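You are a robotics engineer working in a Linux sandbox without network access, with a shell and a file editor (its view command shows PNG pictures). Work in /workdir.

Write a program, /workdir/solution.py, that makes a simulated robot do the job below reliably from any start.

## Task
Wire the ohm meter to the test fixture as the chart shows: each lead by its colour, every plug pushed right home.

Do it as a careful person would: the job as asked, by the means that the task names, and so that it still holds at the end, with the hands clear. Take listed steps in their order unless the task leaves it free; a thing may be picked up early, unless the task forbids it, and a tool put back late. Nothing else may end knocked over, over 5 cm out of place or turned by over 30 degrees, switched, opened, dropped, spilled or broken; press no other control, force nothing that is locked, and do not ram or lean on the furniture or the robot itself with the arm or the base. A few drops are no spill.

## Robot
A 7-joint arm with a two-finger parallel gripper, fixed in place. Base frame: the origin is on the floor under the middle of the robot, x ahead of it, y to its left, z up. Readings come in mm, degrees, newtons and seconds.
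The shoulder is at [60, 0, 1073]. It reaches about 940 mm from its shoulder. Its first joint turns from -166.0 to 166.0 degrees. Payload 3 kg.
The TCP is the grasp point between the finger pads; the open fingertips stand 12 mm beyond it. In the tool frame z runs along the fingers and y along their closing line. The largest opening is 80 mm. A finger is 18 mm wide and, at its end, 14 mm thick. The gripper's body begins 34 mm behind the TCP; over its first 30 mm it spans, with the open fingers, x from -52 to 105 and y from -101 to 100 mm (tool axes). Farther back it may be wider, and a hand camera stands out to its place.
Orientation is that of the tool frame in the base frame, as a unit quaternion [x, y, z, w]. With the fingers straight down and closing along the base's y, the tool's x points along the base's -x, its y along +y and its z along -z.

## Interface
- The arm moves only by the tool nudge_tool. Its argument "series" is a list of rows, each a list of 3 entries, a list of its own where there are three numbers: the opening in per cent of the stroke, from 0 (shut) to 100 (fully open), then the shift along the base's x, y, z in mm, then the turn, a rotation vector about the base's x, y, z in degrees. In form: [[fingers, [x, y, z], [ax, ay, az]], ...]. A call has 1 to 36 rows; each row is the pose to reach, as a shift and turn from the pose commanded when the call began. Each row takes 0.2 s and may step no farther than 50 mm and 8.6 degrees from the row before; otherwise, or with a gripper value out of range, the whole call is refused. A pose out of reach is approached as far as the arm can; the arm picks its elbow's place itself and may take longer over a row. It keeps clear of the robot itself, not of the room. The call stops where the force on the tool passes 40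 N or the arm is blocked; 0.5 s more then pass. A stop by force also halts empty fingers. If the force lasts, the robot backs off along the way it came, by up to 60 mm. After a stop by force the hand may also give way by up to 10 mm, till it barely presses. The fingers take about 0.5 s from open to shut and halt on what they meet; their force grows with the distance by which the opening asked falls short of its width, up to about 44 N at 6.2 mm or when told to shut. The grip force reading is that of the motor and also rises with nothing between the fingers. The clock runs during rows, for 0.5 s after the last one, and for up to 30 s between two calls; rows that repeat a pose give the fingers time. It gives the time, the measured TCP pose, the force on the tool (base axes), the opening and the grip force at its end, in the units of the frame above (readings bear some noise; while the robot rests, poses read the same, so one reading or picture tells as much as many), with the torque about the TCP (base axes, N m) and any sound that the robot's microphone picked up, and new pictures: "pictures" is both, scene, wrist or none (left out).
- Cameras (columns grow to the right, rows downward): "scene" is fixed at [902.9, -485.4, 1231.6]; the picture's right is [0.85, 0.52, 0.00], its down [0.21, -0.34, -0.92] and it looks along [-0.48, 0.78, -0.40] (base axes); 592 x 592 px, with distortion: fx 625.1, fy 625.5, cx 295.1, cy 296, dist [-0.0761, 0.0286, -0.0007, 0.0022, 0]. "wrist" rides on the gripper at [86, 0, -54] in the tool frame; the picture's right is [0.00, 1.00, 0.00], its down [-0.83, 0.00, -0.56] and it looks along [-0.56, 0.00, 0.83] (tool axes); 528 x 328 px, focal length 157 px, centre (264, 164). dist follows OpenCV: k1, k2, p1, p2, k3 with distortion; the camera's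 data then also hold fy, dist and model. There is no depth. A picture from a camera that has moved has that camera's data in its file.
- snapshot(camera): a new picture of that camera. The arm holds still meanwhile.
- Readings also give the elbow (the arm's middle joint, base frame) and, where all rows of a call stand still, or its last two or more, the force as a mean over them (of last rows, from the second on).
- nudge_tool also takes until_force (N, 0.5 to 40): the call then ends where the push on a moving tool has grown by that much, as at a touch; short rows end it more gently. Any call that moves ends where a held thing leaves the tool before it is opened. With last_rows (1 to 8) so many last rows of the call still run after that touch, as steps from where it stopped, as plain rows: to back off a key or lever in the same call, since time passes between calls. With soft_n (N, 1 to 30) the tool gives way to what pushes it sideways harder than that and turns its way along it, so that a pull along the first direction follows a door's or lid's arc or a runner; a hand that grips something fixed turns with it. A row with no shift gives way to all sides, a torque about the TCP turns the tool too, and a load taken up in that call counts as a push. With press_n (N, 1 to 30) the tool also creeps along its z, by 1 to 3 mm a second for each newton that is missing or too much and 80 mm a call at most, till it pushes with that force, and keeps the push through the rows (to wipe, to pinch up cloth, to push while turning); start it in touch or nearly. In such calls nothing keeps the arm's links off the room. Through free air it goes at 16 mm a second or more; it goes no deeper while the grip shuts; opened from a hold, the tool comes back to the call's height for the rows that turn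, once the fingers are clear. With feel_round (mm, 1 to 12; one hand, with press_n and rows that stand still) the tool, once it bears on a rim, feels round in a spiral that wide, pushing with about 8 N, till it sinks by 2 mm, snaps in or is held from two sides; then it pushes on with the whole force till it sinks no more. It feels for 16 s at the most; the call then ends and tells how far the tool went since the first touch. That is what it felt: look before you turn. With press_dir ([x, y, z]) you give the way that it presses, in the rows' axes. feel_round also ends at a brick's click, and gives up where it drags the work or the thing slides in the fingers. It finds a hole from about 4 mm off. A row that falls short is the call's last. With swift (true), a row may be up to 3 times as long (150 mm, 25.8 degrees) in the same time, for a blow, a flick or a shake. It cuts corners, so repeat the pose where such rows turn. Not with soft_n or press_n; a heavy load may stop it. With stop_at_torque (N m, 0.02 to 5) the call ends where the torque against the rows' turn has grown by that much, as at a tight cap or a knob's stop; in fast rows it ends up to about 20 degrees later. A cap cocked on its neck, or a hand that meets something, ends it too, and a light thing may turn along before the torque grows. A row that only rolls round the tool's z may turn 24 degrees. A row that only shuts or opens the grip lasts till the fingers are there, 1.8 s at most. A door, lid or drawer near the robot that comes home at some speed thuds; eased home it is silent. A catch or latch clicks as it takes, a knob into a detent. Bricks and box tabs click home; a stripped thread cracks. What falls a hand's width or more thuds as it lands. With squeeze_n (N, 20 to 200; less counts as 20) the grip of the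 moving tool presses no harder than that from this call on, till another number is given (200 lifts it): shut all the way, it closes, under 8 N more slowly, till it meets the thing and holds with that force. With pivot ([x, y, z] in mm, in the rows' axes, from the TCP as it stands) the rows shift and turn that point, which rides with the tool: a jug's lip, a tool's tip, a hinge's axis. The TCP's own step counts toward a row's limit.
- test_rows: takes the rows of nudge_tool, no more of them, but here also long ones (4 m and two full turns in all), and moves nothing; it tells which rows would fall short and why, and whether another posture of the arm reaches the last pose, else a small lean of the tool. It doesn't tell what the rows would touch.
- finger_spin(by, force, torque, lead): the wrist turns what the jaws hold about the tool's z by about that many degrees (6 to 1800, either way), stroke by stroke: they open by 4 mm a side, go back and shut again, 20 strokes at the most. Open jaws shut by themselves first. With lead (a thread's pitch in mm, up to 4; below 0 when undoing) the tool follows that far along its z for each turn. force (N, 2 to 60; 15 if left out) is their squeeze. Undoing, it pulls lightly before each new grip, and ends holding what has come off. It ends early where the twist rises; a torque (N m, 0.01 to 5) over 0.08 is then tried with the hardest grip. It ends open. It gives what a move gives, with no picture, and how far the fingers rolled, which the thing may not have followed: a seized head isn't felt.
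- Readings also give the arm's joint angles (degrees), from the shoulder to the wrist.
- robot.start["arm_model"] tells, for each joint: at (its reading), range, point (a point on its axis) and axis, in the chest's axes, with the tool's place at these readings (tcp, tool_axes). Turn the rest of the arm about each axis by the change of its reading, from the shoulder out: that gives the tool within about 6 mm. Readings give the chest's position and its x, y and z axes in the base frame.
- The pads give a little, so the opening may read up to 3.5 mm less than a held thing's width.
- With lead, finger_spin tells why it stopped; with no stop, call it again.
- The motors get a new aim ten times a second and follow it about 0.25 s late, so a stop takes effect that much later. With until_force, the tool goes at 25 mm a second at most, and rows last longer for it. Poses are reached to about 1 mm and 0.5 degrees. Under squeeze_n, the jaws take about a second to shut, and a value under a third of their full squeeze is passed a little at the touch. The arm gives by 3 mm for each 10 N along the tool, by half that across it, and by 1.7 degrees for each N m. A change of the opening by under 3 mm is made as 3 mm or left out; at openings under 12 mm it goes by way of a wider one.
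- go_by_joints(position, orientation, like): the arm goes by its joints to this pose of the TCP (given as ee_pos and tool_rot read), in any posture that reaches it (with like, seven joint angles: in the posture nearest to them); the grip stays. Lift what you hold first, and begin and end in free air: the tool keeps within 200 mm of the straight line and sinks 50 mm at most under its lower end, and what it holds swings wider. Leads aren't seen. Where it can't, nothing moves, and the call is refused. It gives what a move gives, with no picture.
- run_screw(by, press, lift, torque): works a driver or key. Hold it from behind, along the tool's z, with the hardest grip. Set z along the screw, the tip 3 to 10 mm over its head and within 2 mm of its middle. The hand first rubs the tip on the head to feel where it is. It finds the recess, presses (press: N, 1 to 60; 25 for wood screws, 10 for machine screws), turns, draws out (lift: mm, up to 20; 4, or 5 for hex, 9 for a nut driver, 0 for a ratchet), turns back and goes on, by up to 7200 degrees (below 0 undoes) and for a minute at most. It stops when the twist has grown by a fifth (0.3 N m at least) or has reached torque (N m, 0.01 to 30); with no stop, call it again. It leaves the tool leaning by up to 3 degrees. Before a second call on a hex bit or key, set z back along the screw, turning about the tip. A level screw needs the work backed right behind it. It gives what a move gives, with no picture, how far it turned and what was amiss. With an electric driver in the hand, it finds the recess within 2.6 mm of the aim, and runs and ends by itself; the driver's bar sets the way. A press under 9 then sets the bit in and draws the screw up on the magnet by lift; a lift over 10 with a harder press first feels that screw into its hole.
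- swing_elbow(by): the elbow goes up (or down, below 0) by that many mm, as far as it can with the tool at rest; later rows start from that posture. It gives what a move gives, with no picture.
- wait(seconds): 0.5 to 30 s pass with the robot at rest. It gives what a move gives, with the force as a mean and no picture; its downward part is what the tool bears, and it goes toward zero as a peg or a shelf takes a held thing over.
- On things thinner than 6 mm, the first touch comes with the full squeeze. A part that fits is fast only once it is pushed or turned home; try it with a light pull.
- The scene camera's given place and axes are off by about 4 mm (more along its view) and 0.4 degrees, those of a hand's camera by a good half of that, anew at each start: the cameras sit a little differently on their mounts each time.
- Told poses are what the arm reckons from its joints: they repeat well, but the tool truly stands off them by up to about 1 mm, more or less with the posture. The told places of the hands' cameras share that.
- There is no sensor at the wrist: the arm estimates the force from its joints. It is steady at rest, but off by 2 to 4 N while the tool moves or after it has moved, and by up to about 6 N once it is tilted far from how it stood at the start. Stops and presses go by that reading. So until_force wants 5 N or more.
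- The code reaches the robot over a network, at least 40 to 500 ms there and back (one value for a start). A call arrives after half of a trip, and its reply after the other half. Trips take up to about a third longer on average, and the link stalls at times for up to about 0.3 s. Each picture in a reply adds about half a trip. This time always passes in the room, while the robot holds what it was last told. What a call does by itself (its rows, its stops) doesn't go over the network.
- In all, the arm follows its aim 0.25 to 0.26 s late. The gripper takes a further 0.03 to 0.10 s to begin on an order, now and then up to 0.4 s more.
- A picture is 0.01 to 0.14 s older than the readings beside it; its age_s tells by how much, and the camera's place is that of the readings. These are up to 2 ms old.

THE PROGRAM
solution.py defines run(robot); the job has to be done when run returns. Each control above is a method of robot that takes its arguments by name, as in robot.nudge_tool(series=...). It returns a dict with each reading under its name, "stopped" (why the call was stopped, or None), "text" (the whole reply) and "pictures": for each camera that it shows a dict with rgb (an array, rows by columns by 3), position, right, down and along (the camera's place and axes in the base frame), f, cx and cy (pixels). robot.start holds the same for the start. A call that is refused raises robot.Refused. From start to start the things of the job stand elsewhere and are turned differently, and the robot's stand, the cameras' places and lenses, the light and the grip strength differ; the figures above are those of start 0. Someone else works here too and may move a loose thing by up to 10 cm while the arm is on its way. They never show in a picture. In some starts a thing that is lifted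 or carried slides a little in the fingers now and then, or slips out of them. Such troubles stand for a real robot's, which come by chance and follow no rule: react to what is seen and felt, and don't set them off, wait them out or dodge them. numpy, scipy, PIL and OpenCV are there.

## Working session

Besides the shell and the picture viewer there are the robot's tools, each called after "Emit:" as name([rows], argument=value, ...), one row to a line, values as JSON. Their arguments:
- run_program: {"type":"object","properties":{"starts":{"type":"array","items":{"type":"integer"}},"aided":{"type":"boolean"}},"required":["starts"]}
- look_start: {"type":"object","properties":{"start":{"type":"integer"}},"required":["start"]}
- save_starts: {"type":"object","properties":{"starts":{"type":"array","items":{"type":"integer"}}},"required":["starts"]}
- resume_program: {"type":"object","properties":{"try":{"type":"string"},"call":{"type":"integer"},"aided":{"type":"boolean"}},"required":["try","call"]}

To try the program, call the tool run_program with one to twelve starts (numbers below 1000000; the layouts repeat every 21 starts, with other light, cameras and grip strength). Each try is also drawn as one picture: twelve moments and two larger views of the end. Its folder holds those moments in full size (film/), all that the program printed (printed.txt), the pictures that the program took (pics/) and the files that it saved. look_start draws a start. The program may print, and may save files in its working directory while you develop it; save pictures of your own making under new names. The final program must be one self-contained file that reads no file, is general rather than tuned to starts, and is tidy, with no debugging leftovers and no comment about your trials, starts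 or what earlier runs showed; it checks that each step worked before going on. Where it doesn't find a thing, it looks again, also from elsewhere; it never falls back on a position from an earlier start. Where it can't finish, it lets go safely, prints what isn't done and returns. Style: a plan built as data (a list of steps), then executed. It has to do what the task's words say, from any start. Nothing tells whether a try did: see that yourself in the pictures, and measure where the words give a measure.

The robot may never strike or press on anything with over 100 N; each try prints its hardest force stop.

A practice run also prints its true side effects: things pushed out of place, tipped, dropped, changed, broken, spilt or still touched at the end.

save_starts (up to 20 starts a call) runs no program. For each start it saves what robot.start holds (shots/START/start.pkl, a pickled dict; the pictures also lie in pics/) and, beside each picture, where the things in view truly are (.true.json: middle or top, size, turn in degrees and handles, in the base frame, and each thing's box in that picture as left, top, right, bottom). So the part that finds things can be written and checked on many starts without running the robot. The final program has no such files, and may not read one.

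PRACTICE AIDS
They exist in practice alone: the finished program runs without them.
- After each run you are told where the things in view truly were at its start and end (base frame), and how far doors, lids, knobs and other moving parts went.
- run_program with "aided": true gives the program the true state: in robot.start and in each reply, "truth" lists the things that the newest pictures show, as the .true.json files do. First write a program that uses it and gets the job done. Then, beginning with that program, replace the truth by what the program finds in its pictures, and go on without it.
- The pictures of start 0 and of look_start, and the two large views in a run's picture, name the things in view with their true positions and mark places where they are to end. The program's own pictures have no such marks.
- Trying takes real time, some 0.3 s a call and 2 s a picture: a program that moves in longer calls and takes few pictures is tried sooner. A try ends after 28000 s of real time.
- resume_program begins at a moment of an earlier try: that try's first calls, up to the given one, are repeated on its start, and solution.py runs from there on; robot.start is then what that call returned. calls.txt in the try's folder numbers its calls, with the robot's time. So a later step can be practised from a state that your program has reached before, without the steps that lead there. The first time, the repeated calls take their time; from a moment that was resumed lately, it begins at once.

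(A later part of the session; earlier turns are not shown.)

View /workdir/view/scene0.png

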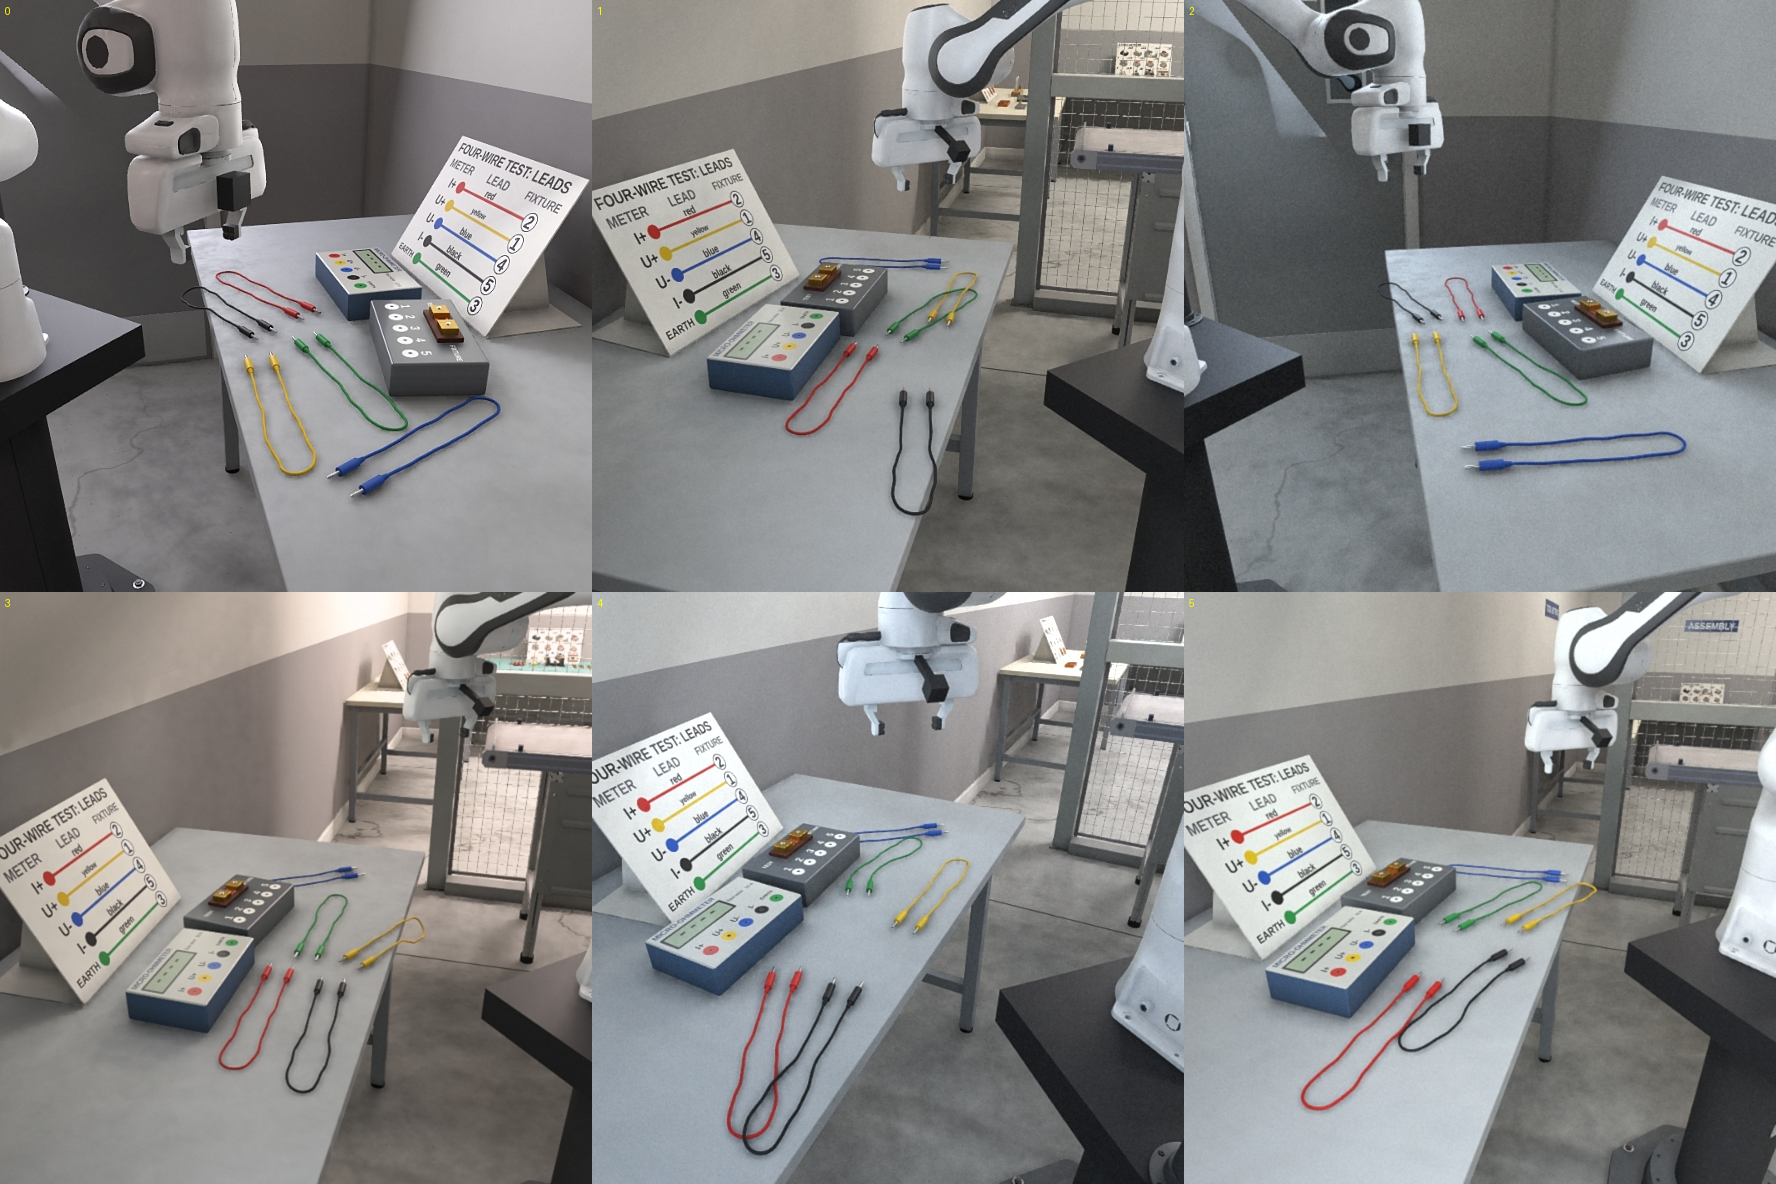

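View /workdir/view/scene1.png

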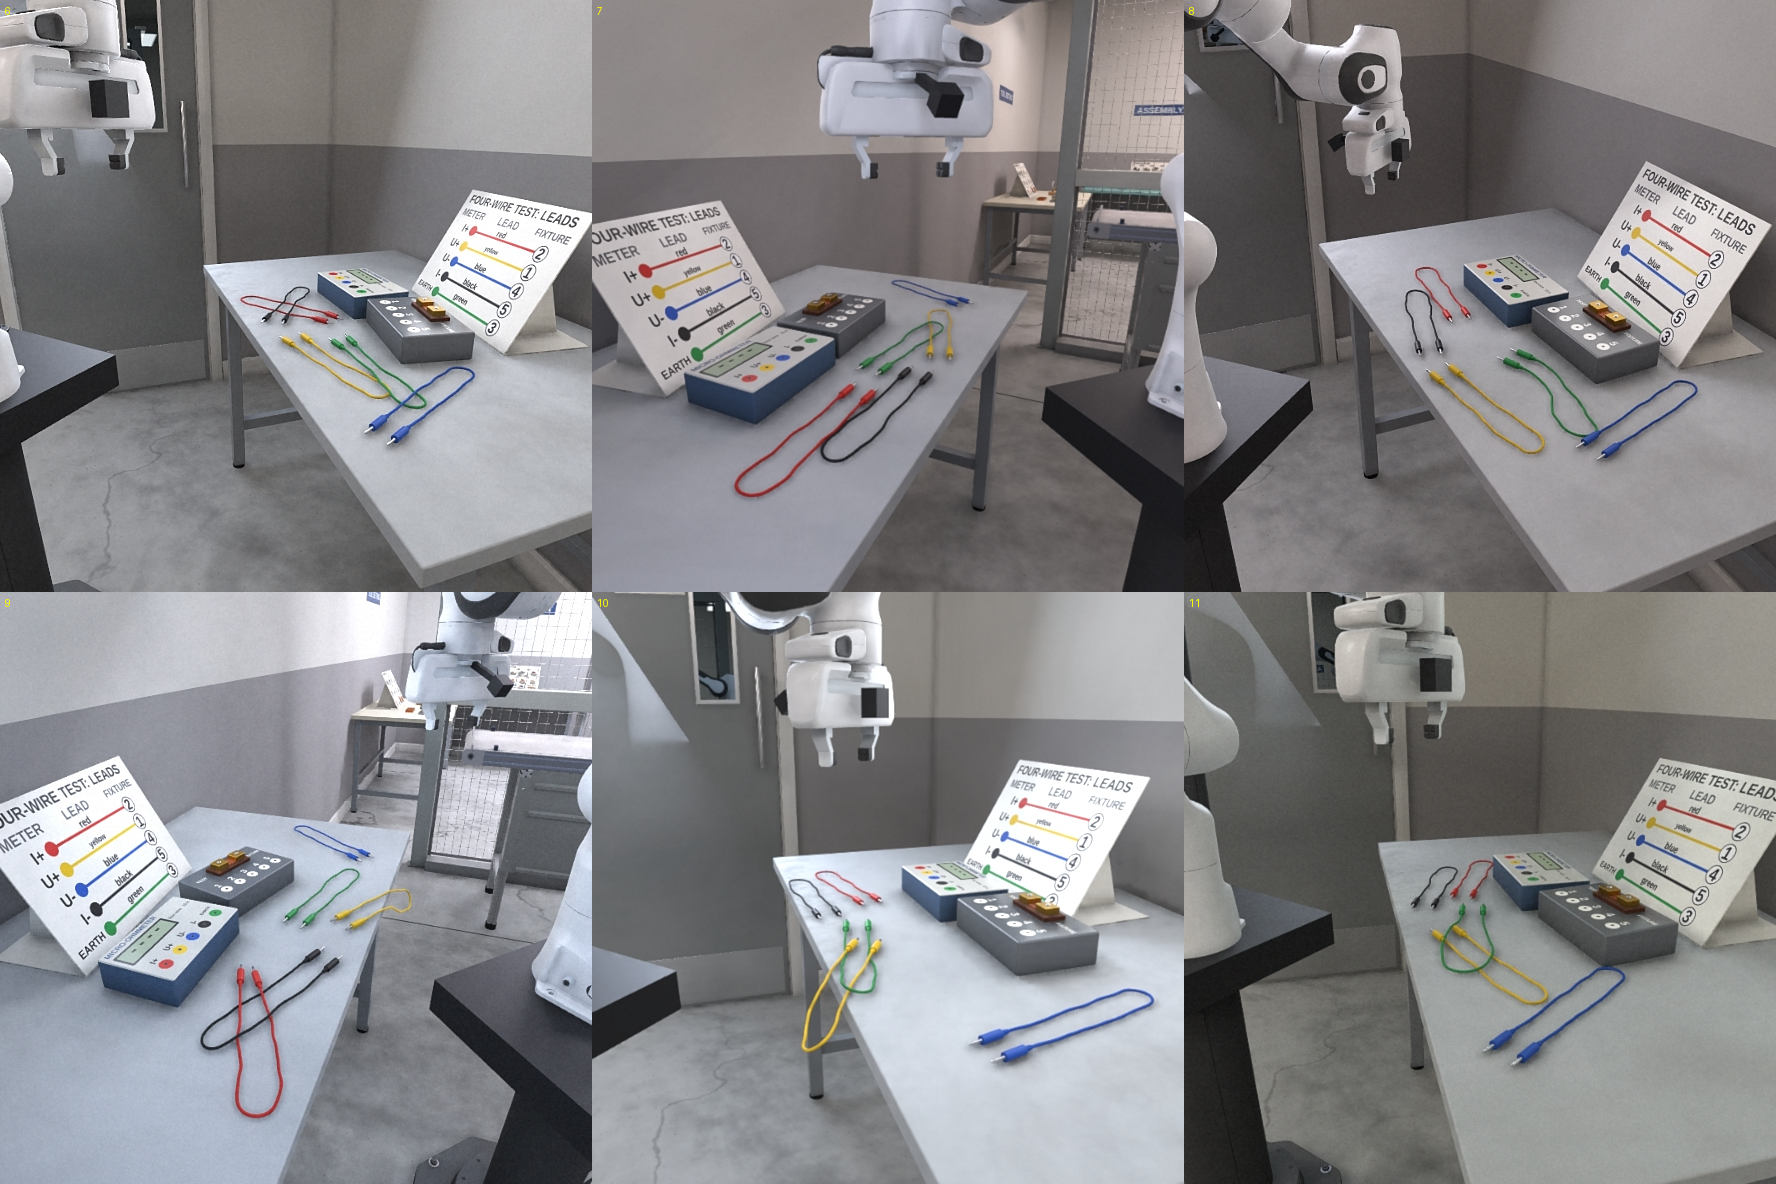

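View /workdir/view/scene2.png

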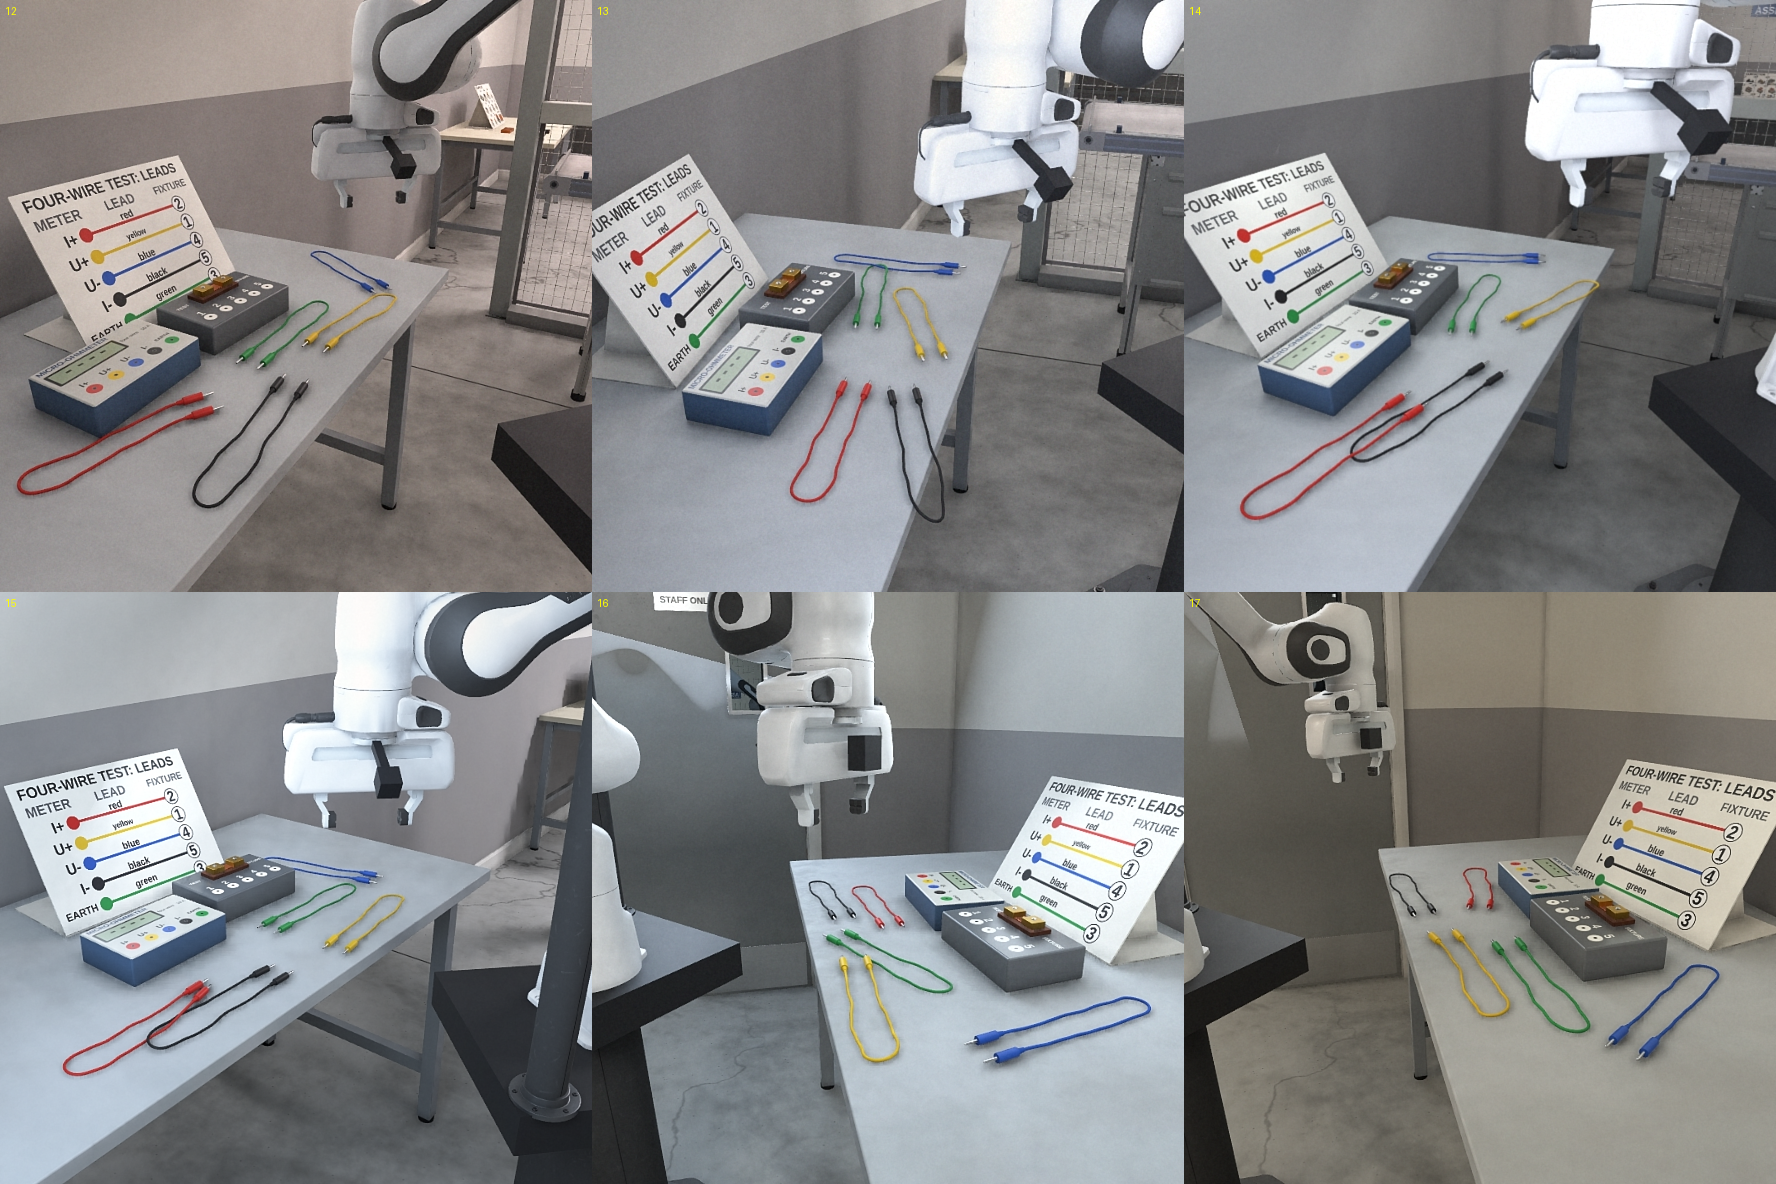

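View /workdir/view/scene3.png

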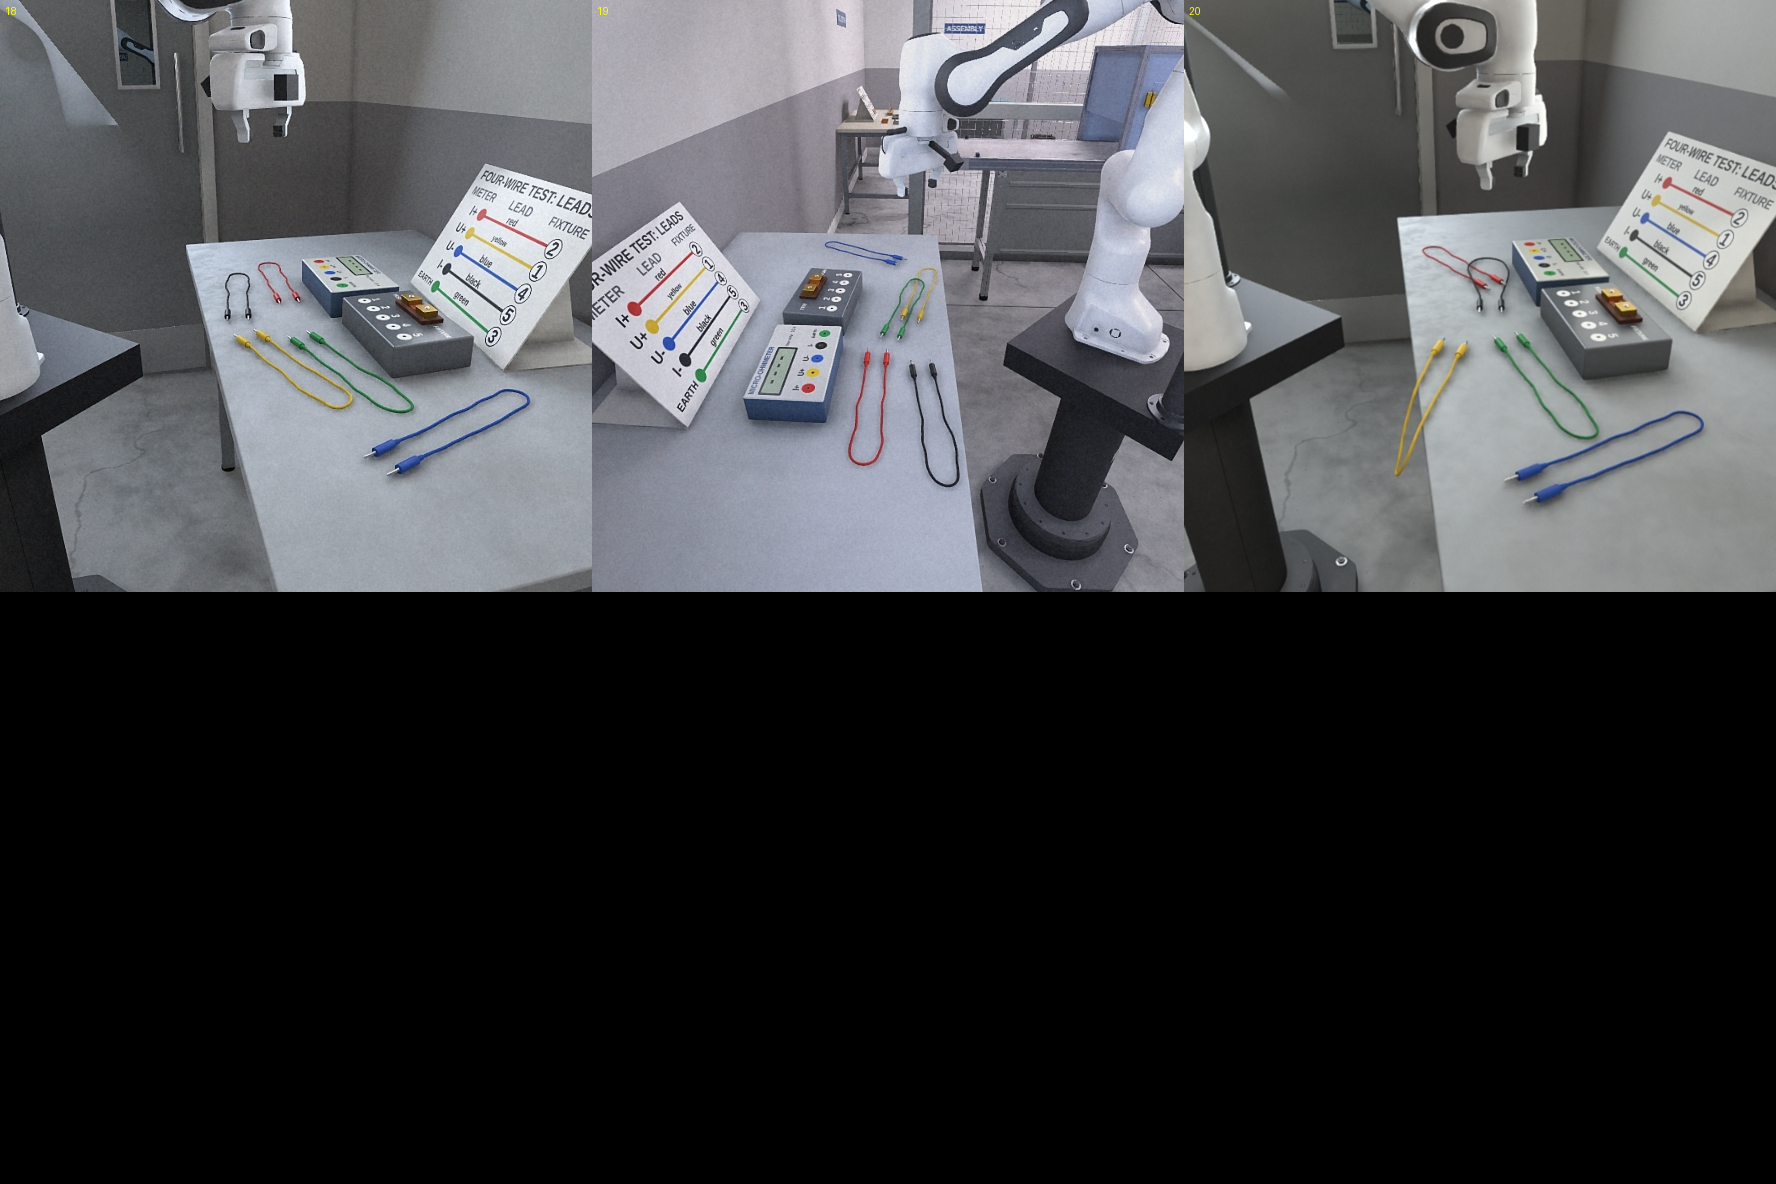

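```bash
cd /workdir && python3 -c "
import json,pickle,numpy as np
for s in range(21):
    d=pickle.load(open(f'shots/{s}/start.pkl','rb'))
    t=json.load(open(f'shots/{s}/pics/000_scene.true.json'))['things']
    print('==',s,d['ee_pos'],d['tool_rot'],d['chest position'],d['joint angles'], d['pictures']['scene']['position'], round(d['pictures']['scene']['f']), d['pictures']['wrist']['f'])
    for x in t:
        if 'lead' in x['name'] or 'plug' in x['name']: continue
        print('    ',x['name'],x['centre'],x.get('size'),x.get('yaw'),x.get('foot_top_z'))
    print('    ',[(x['name'][:3],[int(a) for a in x['centre']]) for x in t if 'plug' in x['name']])
"
python3 -c "
from PIL import Image
im=Image.open('/workdir/shots/16/pics/000_scene.png').crop((190,250,592,500)).resize((1608,1000),Image.LANCZOS); im.save('/workdir/view/a.png')
im=Image.open('/workdir/shots/12/pics/000_scene.png').crop((0,240,402,490)).resize((1608,1000),Image.LANCZOS); im.save('/workdir/view/b.png')
"
```

```text
== 0 [459.7, 53.0, 998.5] [0.0, 1.0, 0.0, 0.0] [-0.1, -0.1, 1073.3] [7.3, -19.3, 0.3, 150.9, 0.1, 48.4, 7.4] [ 902.9 -485.4 1231.6] 625 156.8
     test fixture [627.0, 360.0, 777.0] [220.0, 140.0, 75.0] -57.0 [740.0, 815.0]
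     [('red', [384, 425, 746]), ('red', [372, 387, 746]), ('yel', [408, 195, 746]), ('yel', [437, 223, 746]), ('blu', [686, 40, 746]), ('blu', [648, 54, 746]), ('bla', [359, 319, 746]), ('bla', [346, 282, 746]), ('gre', [443, 292, 746]), ('gre', [465, 326, 746])]
== 1 [438.1, 276.1, 1003.1] [0.0, 1.0, 0.0, 0.0] [-0.1, 0.0, 1072.9] [36.1, -8.5, 0.0, 139.1, 0.0, 49.3, 36.2] [-606.7  945.5 1294.5] 723 156.8
     test fixture [555.0, 398.0, 777.0] [220.0, 140.0, 75.0] -46.0 [740.0, 815.0]
     [('red', [380, 459, 746]), ('red', [351, 432, 746]), ('yel', [399, 243, 746]), ('yel', [428, 264, 746]), ('blu', [682, 87, 746]), ('blu', [650, 111, 746]), ('bla', [199, 464, 746]), ('bla', [178, 430, 746]), ('gre', [375, 345, 746]), ('gre', [416, 357, 746])]
== 2 [242.0, 413.0, 1043.7] [0.0, 1.0, 0.0, 0.0] [-0.0, -0.1, 1072.9] [65.3, -14.6, 0.9, 139.0, 0.3, 55.6, 66.0] [ 897.1 -328.1 1162.7] 547 156.8
     ohm meter [368.0, 686.0, 767.0] [220.0, 140.0, 55.0] -45.0 [740.0, 795.0]
     [('red', [324, 542, 746]), ('red', [296, 514, 746]), ('yel', [288, 375, 746]), ('yel', [317, 403, 746]), ('blu', [602, 137, 746]), ('blu', [576, 167, 746]), ('bla', [251, 489, 746]), ('bla', [233, 453, 746]), ('gre', [392, 432, 746]), ('gre', [409, 468, 746])]
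== 3 [479.5, 73.7, 1102.6] [0.0, 1.0, 0.0, 0.0] [-0.0, 0.0, 1072.9] [8.8, -22.6, 1.1, 137.5, 0.5, 65.1, 9.6] [-535.2  962.1 1387.7] 674 156.8
     [('red', [388, 520, 746]), ('red', [361, 491, 746]), ('yel', [326, 351, 746]), ('yel', [364, 364, 746]), ('blu', [704, 153, 746]), ('blu', [664, 161, 746]), ('bla', [304, 463, 746]), ('bla', [278, 433, 746]), ('gre', [399, 407, 746]), ('gre', [427, 436, 746])]
== 4 [397.2, 278.3, 1075.5] [-0.001, 1.0, -0.001, 0.0] [0.0, 0.1, 1073.0] [37.3, -19.2, 2.0, 138.5, 0.7, 60.7, 38.9] [-337.8  558.4 1269.8] 530 156.8
     test fixture [595.0, 419.0, 777.0] [220.0, 140.0, 75.0] -42.0 [740.0, 815.0]
     [('red', [287, 533, 746]), ('red', [276, 495, 746]), ('yel', [347, 268, 746]), ('yel', [376, 296, 746]), ('blu', [715, 94, 746]), ('blu', [675, 99, 746]), ('bla', [235, 454, 746]), ('bla', [216, 420, 746]), ('gre', [492, 315, 746]), ('gre', [506, 352, 746])]
== 5 [431.6, 176.5, 1006.6] [0.0, 1.0, 0.0, 0.0] [0.1, 0.0, 1073.0] [24.7, -18.7, 0.7, 148.9, 0.3, 49.7, 25.2] [-418.4  803.4 1205.8] 507 156.8
     test fixture [487.0, 529.0, 777.0] [220.0, 140.0, 75.0] -50.0 [740.0, 815.0]
     [('red', [213, 605, 746]), ('red', [182, 580, 746]), ('yel', [285, 353, 746]), ('yel', [322, 367, 746]), ('blu', [477, 158, 746]), ('blu', [446, 183, 746]), ('bla', [223, 444, 746]), ('bla', [184, 432, 746]), ('gre', [340, 458, 746]), ('gre', [378, 472, 746])]
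== 6 [376.7, 9.6, 1105.9] [-0.003, 1.0, 0.0, 0.0] [-0.1, -0.0, 1073.1] [8.8, -44.5, -6.0, 152.7, -4.5, 71.7, 5.7] [ 829.  -398.  1131.7] 496 156.8
     [('red', [457, 585, 746]), ('red', [447, 546, 746]), ('yel', [427, 410, 746]), ('yel', [452, 442, 746]), ('blu', [708, 183, 746]), ('blu', [673, 197, 746]), ('bla', [369, 518, 746]), ('bla', [328, 507, 746]), ('gre', [519, 442, 746]), ('gre', [538, 469, 746])]
== 7 [124.6, 482.5, 1097.0] [0.0, 1.0, 0.0, 0.0] [-0.1, -0.1, 1073.2] [76.3, -11.6, 5.8, 127.6, 1.3, 63.9, 81.4] [-398.4  691.8 1116.5] 468 156.8
     ohm meter [332.0, 651.0, 767.0] [220.0, 140.0, 55.0] -45.0 [740.0, 795.0]
     [('red', [255, 530, 746]), ('red', [226, 502, 746]), ('yel', [328, 311, 746]), ('yel', [345, 344, 746]), ('blu', [607, 128, 746]), ('blu', [595, 166, 746]), ('bla', [283, 418, 746]), ('bla', [254, 391, 746]), ('gre', [307, 450, 746]), ('gre', [338, 475, 746])]
== 8 [173.4, 510.4, 1022.1] [0.0, 1.0, 0.0, 0.0] [-0.1, -0.1, 1072.9] [76.6, -1.0, 0.8, 127.4, 0.0, 53.6, 77.5] [ 803.3 -696.9 1434.4] 723 156.8
     ohm meter [403.0, 651.0, 767.0] [220.0, 140.0, 55.0] -45.0 [740.0, 795.0]
     [('red', [333, 548, 746]), ('red', [302, 522, 746]), ('yel', [368, 300, 746]), ('yel', [391, 332, 746]), ('blu', [696, 197, 746]), ('blu', [660, 215, 746]), ('bla', [334, 400, 746]), ('bla', [300, 380, 746]), ('gre', [477, 391, 746]), ('gre', [490, 429, 746])]
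== 9 [378.8, 52.7, 1104.5] [0.0, 1.0, 0.0, 0.0] [-0.3, 0.1, 1072.8] [15.2, -43.0, -5.0, 152.2, -3.6, 70.8, 12.7] [-279.4  675.5 1231.7] 474 156.8
     [('red', [306, 497, 746]), ('red', [290, 476, 746]), ('yel', [356, 246, 746]), ('yel', [395, 257, 746]), ('blu', [630, 46, 746]), ('blu', [623, 86, 746]), ('bla', [304, 363, 746]), ('bla', [267, 347, 746]), ('gre', [407, 323, 746]), ('gre', [440, 345, 746])]
== 10 [405.6, 325.9, 1058.6] [-0.001, 1.0, 0.0, 0.0] [0.1, 0.1, 1073.2] [42.5, -11.6, 0.8, 133.5, 0.2, 58.0, 43.1] [ 809.7 -318.3 1110.9] 572 156.8
     test fixture [591.0, 563.0, 777.0] [220.0, 140.0, 75.0] -45.0 [740.0, 815.0]
     [('red', [265, 655, 746]), ('red', [243, 623, 746]), ('yel', [349, 421, 746]), ('yel', [387, 433, 746]), ('blu', [671, 228, 746]), ('blu', [637, 250, 746]), ('bla', [238, 548, 746]), ('bla', [212, 518, 746]), ('gre', [292, 493, 746]), ('gre', [327, 513, 746])]
== 11 [479.2, 75.9, 1093.7] [0.001, 1.0, 0.0, 0.0] [0.1, 0.0, 1073.0] [9.2, -22.1, 0.9, 138.4, 0.4, 63.7, 10.1] [ 911.8 -469.8 1131. ] 552 156.8
     [('red', [343, 439, 746]), ('red', [306, 425, 746]), ('yel', [401, 232, 746]), ('yel', [419, 268, 746]), ('blu', [682, 13, 746]), ('blu', [643, 18, 746]), ('bla', [308, 352, 746]), ('bla', [272, 336, 746]), ('gre', [370, 357, 746]), ('gre', [405, 377, 746])]
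== 12 [428.6, 304.6, 1003.4] [0.0, 1.0, 0.0, 0.0] [-0.2, 0.0, 1072.9] [39.5, -6.8, 0.1, 137.3, 0.0, 49.5, 39.6] [-362.1  651.7 1220.9] 554 156.8
     test fixture [580.0, 530.0, 777.0] [220.0, 140.0, 75.0] -50.0 [740.0, 815.0]
     [('red', [334, 615, 746]), ('red', [295, 605, 746]), ('yel', [432, 371, 746]), ('yel', [461, 399, 746]), ('blu', [654, 174, 746]), ('blu', [645, 213, 746]), ('bla', [340, 487, 746]), ('bla', [315, 456, 746]), ('gre', [410, 490, 746]), ('gre', [437, 519, 746])]
== 13 [46.6, 555.4, 1100.1] [-0.001, 1.0, 0.0, -0.001] [-0.2, 0.1, 1073.0] [89.8, 0.1, 1.6, 114.0, 0.1, 65.8, 91.2] [-581.4 1040.3 1391.4] 723 156.8
     [('red', [302, 639, 746]), ('red', [276, 609, 746]), ('yel', [321, 437, 746]), ('yel', [334, 475, 746]), ('blu', [614, 223, 746]), ('blu', [590, 254, 746]), ('bla', [241, 582, 746]), ('bla', [227, 545, 746]), ('gre', [467, 488, 746]), ('gre', [489, 521, 746])]
== 14 [24.9, 420.9, 1101.4] [0.0, 1.0, 0.0, 0.0] [-0.2, 0.1, 1073.0] [63.1, -26.5, 28.4, 137.8, 13.4, 66.5, 83.5] [-387.   724.8 1228.2] 520 156.8
     [('red', [243, 620, 746]), ('red', [208, 600, 746]), ('yel', [386, 339, 746]), ('yel', [422, 356, 746]), ('blu', [697, 171, 746]), ('blu', [661, 189, 746]), ('bla', [281, 476, 746]), ('bla', [245, 458, 746]), ('gre', [408, 439, 746]), ('gre', [424, 475, 746])]
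== 15 [-26.2, 386.2, 1080.8] [0.0, 1.0, 0.001, 0.0] [-0.1, -0.0, 1073.0] [70.2, -31.5, 29.5, 144.2, 16.5, 64.7, 88.7] [-835.3  571.1 1338.3] 705 156.8
     [('red', [155, 614, 746]), ('red', [134, 604, 746]), ('yel', [261, 341, 746]), ('yel', [285, 373, 746]), ('blu', [594, 229, 746]), ('blu', [561, 252, 746]), ('bla', [194, 503, 746]), ('bla', [167, 473, 746]), ('gre', [350, 452, 746]), ('gre', [378, 480, 746])]
== 16 [476.0, 93.8, 1022.9] [0.0, 1.0, 0.0, 0.0] [0.0, -0.1, 1073.0] [12.2, -17.4, 0.5, 145.1, 0.2, 52.4, 12.6] [ 839.8 -393.2 1113.5] 532 156.8
     test fixture [585.0, 416.0, 777.0] [220.0, 140.0, 75.0] -38.0 [740.0, 815.0]
     [('red', [355, 453, 746]), ('red', [328, 423, 746]), ('yel', [374, 241, 746]), ('yel', [403, 267, 746]), ('blu', [682, 137, 746]), ('blu', [649, 158, 746]), ('bla', [249, 440, 746]), ('bla', [223, 409, 746]), ('gre', [299, 310, 746]), ('gre', [310, 349, 746])]
== 17 [147.7, 393.8, 1007.4] [0.0, 1.0, 0.0, 0.0] [-0.1, 0.0, 1073.0] [75.9, -20.2, 1.5, 150.2, 0.7, 50.1, 76.9] [ 881.4 -378.8 1140.4] 555 156.8
     ohm meter [438.0, 615.0, 767.0] [220.0, 140.0, 55.0] -45.0 [740.0, 795.0]
     [('red', [367, 513, 746]), ('red', [330, 497, 746]), ('yel', [361, 328, 746]), ('yel', [390, 358, 746]), ('blu', [766, 191, 746]), ('blu', [727, 198, 746]), ('bla', [281, 435, 746]), ('bla', [255, 405, 746]), ('gre', [475, 348, 746]), ('gre', [501, 381, 746])]
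== 18 [353.3, 332.4, 1097.2] [0.0, 1.0, 0.0, 0.0] [0.0, -0.1, 1073.0] [48.3, -19.2, 0.3, 135.2, 0.1, 64.0, 48.6] [ 840.7 -398.2 1168.2] 562 156.8
     test fixture [553.0, 452.0, 777.0] [220.0, 140.0, 75.0] -43.0 [740.0, 815.0]
     [('red', [288, 541, 746]), ('red', [259, 514, 746]), ('yel', [314, 312, 746]), ('yel', [331, 348, 746]), ('blu', [679, 131, 746]), ('blu', [643, 147, 746]), ('bla', [254, 415, 746]), ('bla', [222, 392, 746]), ('gre', [398, 354, 746]), ('gre', [417, 390, 746])]
== 19 [413.7, 252.6, 1041.5] [-0.001, 1.0, 0.0, -0.001] [0.1, 0.1, 1073.2] [35.0, -17.4, 0.5, 142.1, 0.2, 55.4, 35.3] [-197.7  901.4 1302.8] 418 156.8
     test fixture [546.0, 427.0, 777.0] [220.0, 140.0, 75.0] -50.0 [740.0, 815.0]
     [('red', [328, 478, 746]), ('red', [299, 450, 746]), ('yel', [359, 288, 746]), ('yel', [393, 309, 746]), ('blu', [627, 104, 746]), ('blu', [616, 142, 746]), ('bla', [236, 436, 746]), ('bla', [212, 404, 746]), ('gre', [340, 370, 746]), ('gre', [374, 390, 746])]
== 20 [412.1, 371.4, 1003.5] [0.0, 1.0, 0.0, 0.0] [0.1, -0.1, 1072.9] [44.6, -1.4, 1.9, 130.9, 0.0, 50.5, 46.5] [ 931.3 -415.6 1229.7] 594 156.8
     test fixture [582.0, 405.0, 777.0] [220.0, 140.0, 75.0] -42.0 [740.0, 815.0]
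     [('red', [309, 507, 746]), ('red', [295, 469, 746]), ('yel', [381, 229, 746]), ('yel', [419, 242, 746]), ('blu', [690, 40, 746]), ('blu', [654, 57, 746]), ('bla', [380, 413, 746]), ('bla', [348, 390, 746]), ('gre', [457, 293, 746]), ('gre', [480, 327, 746])]
```

View /workdir/view/b.png

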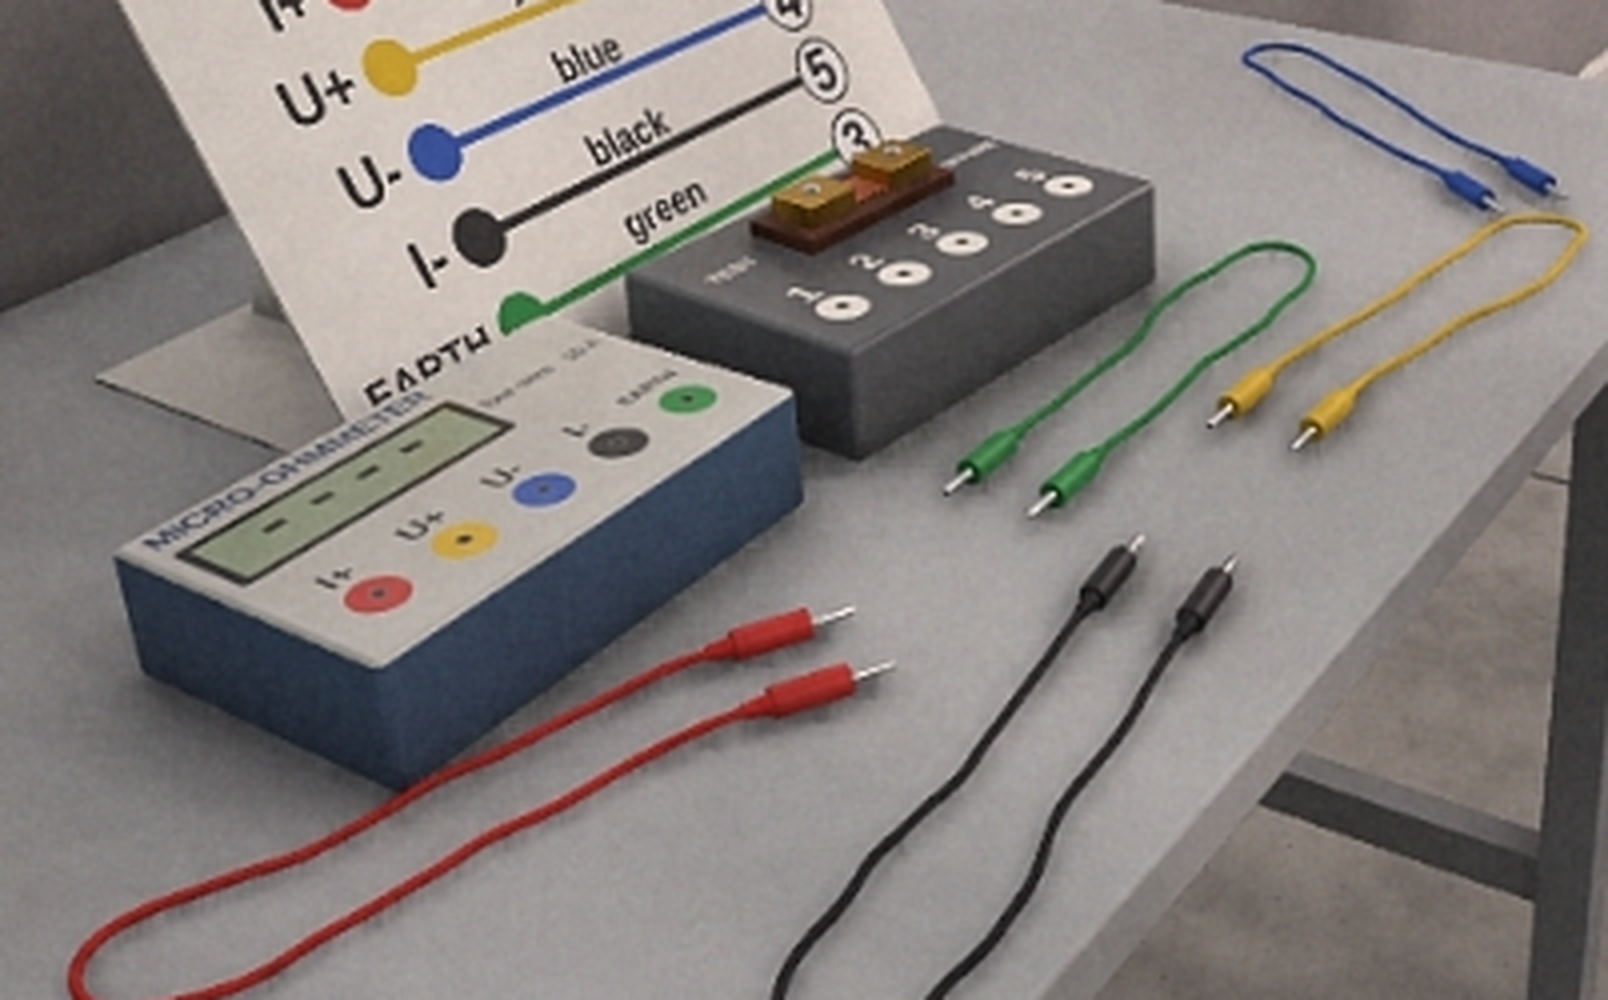

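```bash
mkdir -p /workdir/dev && cd /workdir && cat > dev/hand.py <<'E'
import pickle,numpy as np,cv2
from scipy.spatial.transform import Rotation as Rot
def proj(p,P):
    P=np.atleast_2d(P)-p['position']; x=P@p['right']; y=P@p['down']; z=P@p['along']
    x=x/z;y=y/z
    if 'dist' in p:
        k1,k2,p1,p2,k3=p['dist']; r2=x*x+y*y; g=1+k1*r2+k2*r2*r2+k3*r2**3
        x,y=x*g+2*p1*x*y+p2*(r2+2*x*x), y*g+p1*(r2+2*y*y)+2*p2*x*y
    return np.c_[p['cx']+p['f']*x,p['cy']+p.get('fy',p['f'])*y]
boxes=[((-31,31),(-101,100),(-100,-37)),((-52,-25),(-20,20),(-90,-45)),((72,100),(-14,14),(-68,-40))]
out=[]
for s in (6,7,14,16,10,0):
    d=pickle.load(open(f'shots/{s}/start.pkl','rb')); p=d['pictures']['scene']
    R=Rot.from_quat(d['tool_rot']).as_matrix(); t=np.array(d['ee_pos'])
    c=proj(p,t+R@[0,0,-70])[0]; k=4
    M=np.array([[k,0,300-k*c[0]],[0,k,300-k*c[1]]])*1.0
    k=3;M=np.array([[k,0,300-k*c[0]],[0,k,300-k*c[1]]])*1.0
    im=cv2.warpAffine(p['rgb'],M,(600,600),flags=cv2.INTER_CUBIC)
    for b,col in zip(boxes,[(0,255,0),(255,0,0),(255,255,0)]):
        C=np.array([[x,y,z] for x in b[0] for y in b[1] for z in b[2]],float)
        U=(proj(p,t+C@R.T)-0.5)@M[:,:2].T+M[:,2]
        for i in range(8):
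            for j in (1,2,4):
                if not i&j: cv2.line(im,tuple(U[i].astype(int)),tuple(U[i|j].astype(int)),col,1)
    U=(proj(p,t+np.array([[0,0,0],[0,40,12],[0,-40,12]])@R.T)-0.5)@M[:,:2].T+M[:,2]
    for u in U: cv2.circle(im,tuple(u.astype(int)),3,(255,0,255),-1)
    out.append(im)
cv2.imwrite('view/a.png',np.vstack([np.hstack(out[:3]),np.hstack(out[3:])])[:,:,::-1])
E
python3 dev/hand.py
```

```text
(no output)
```

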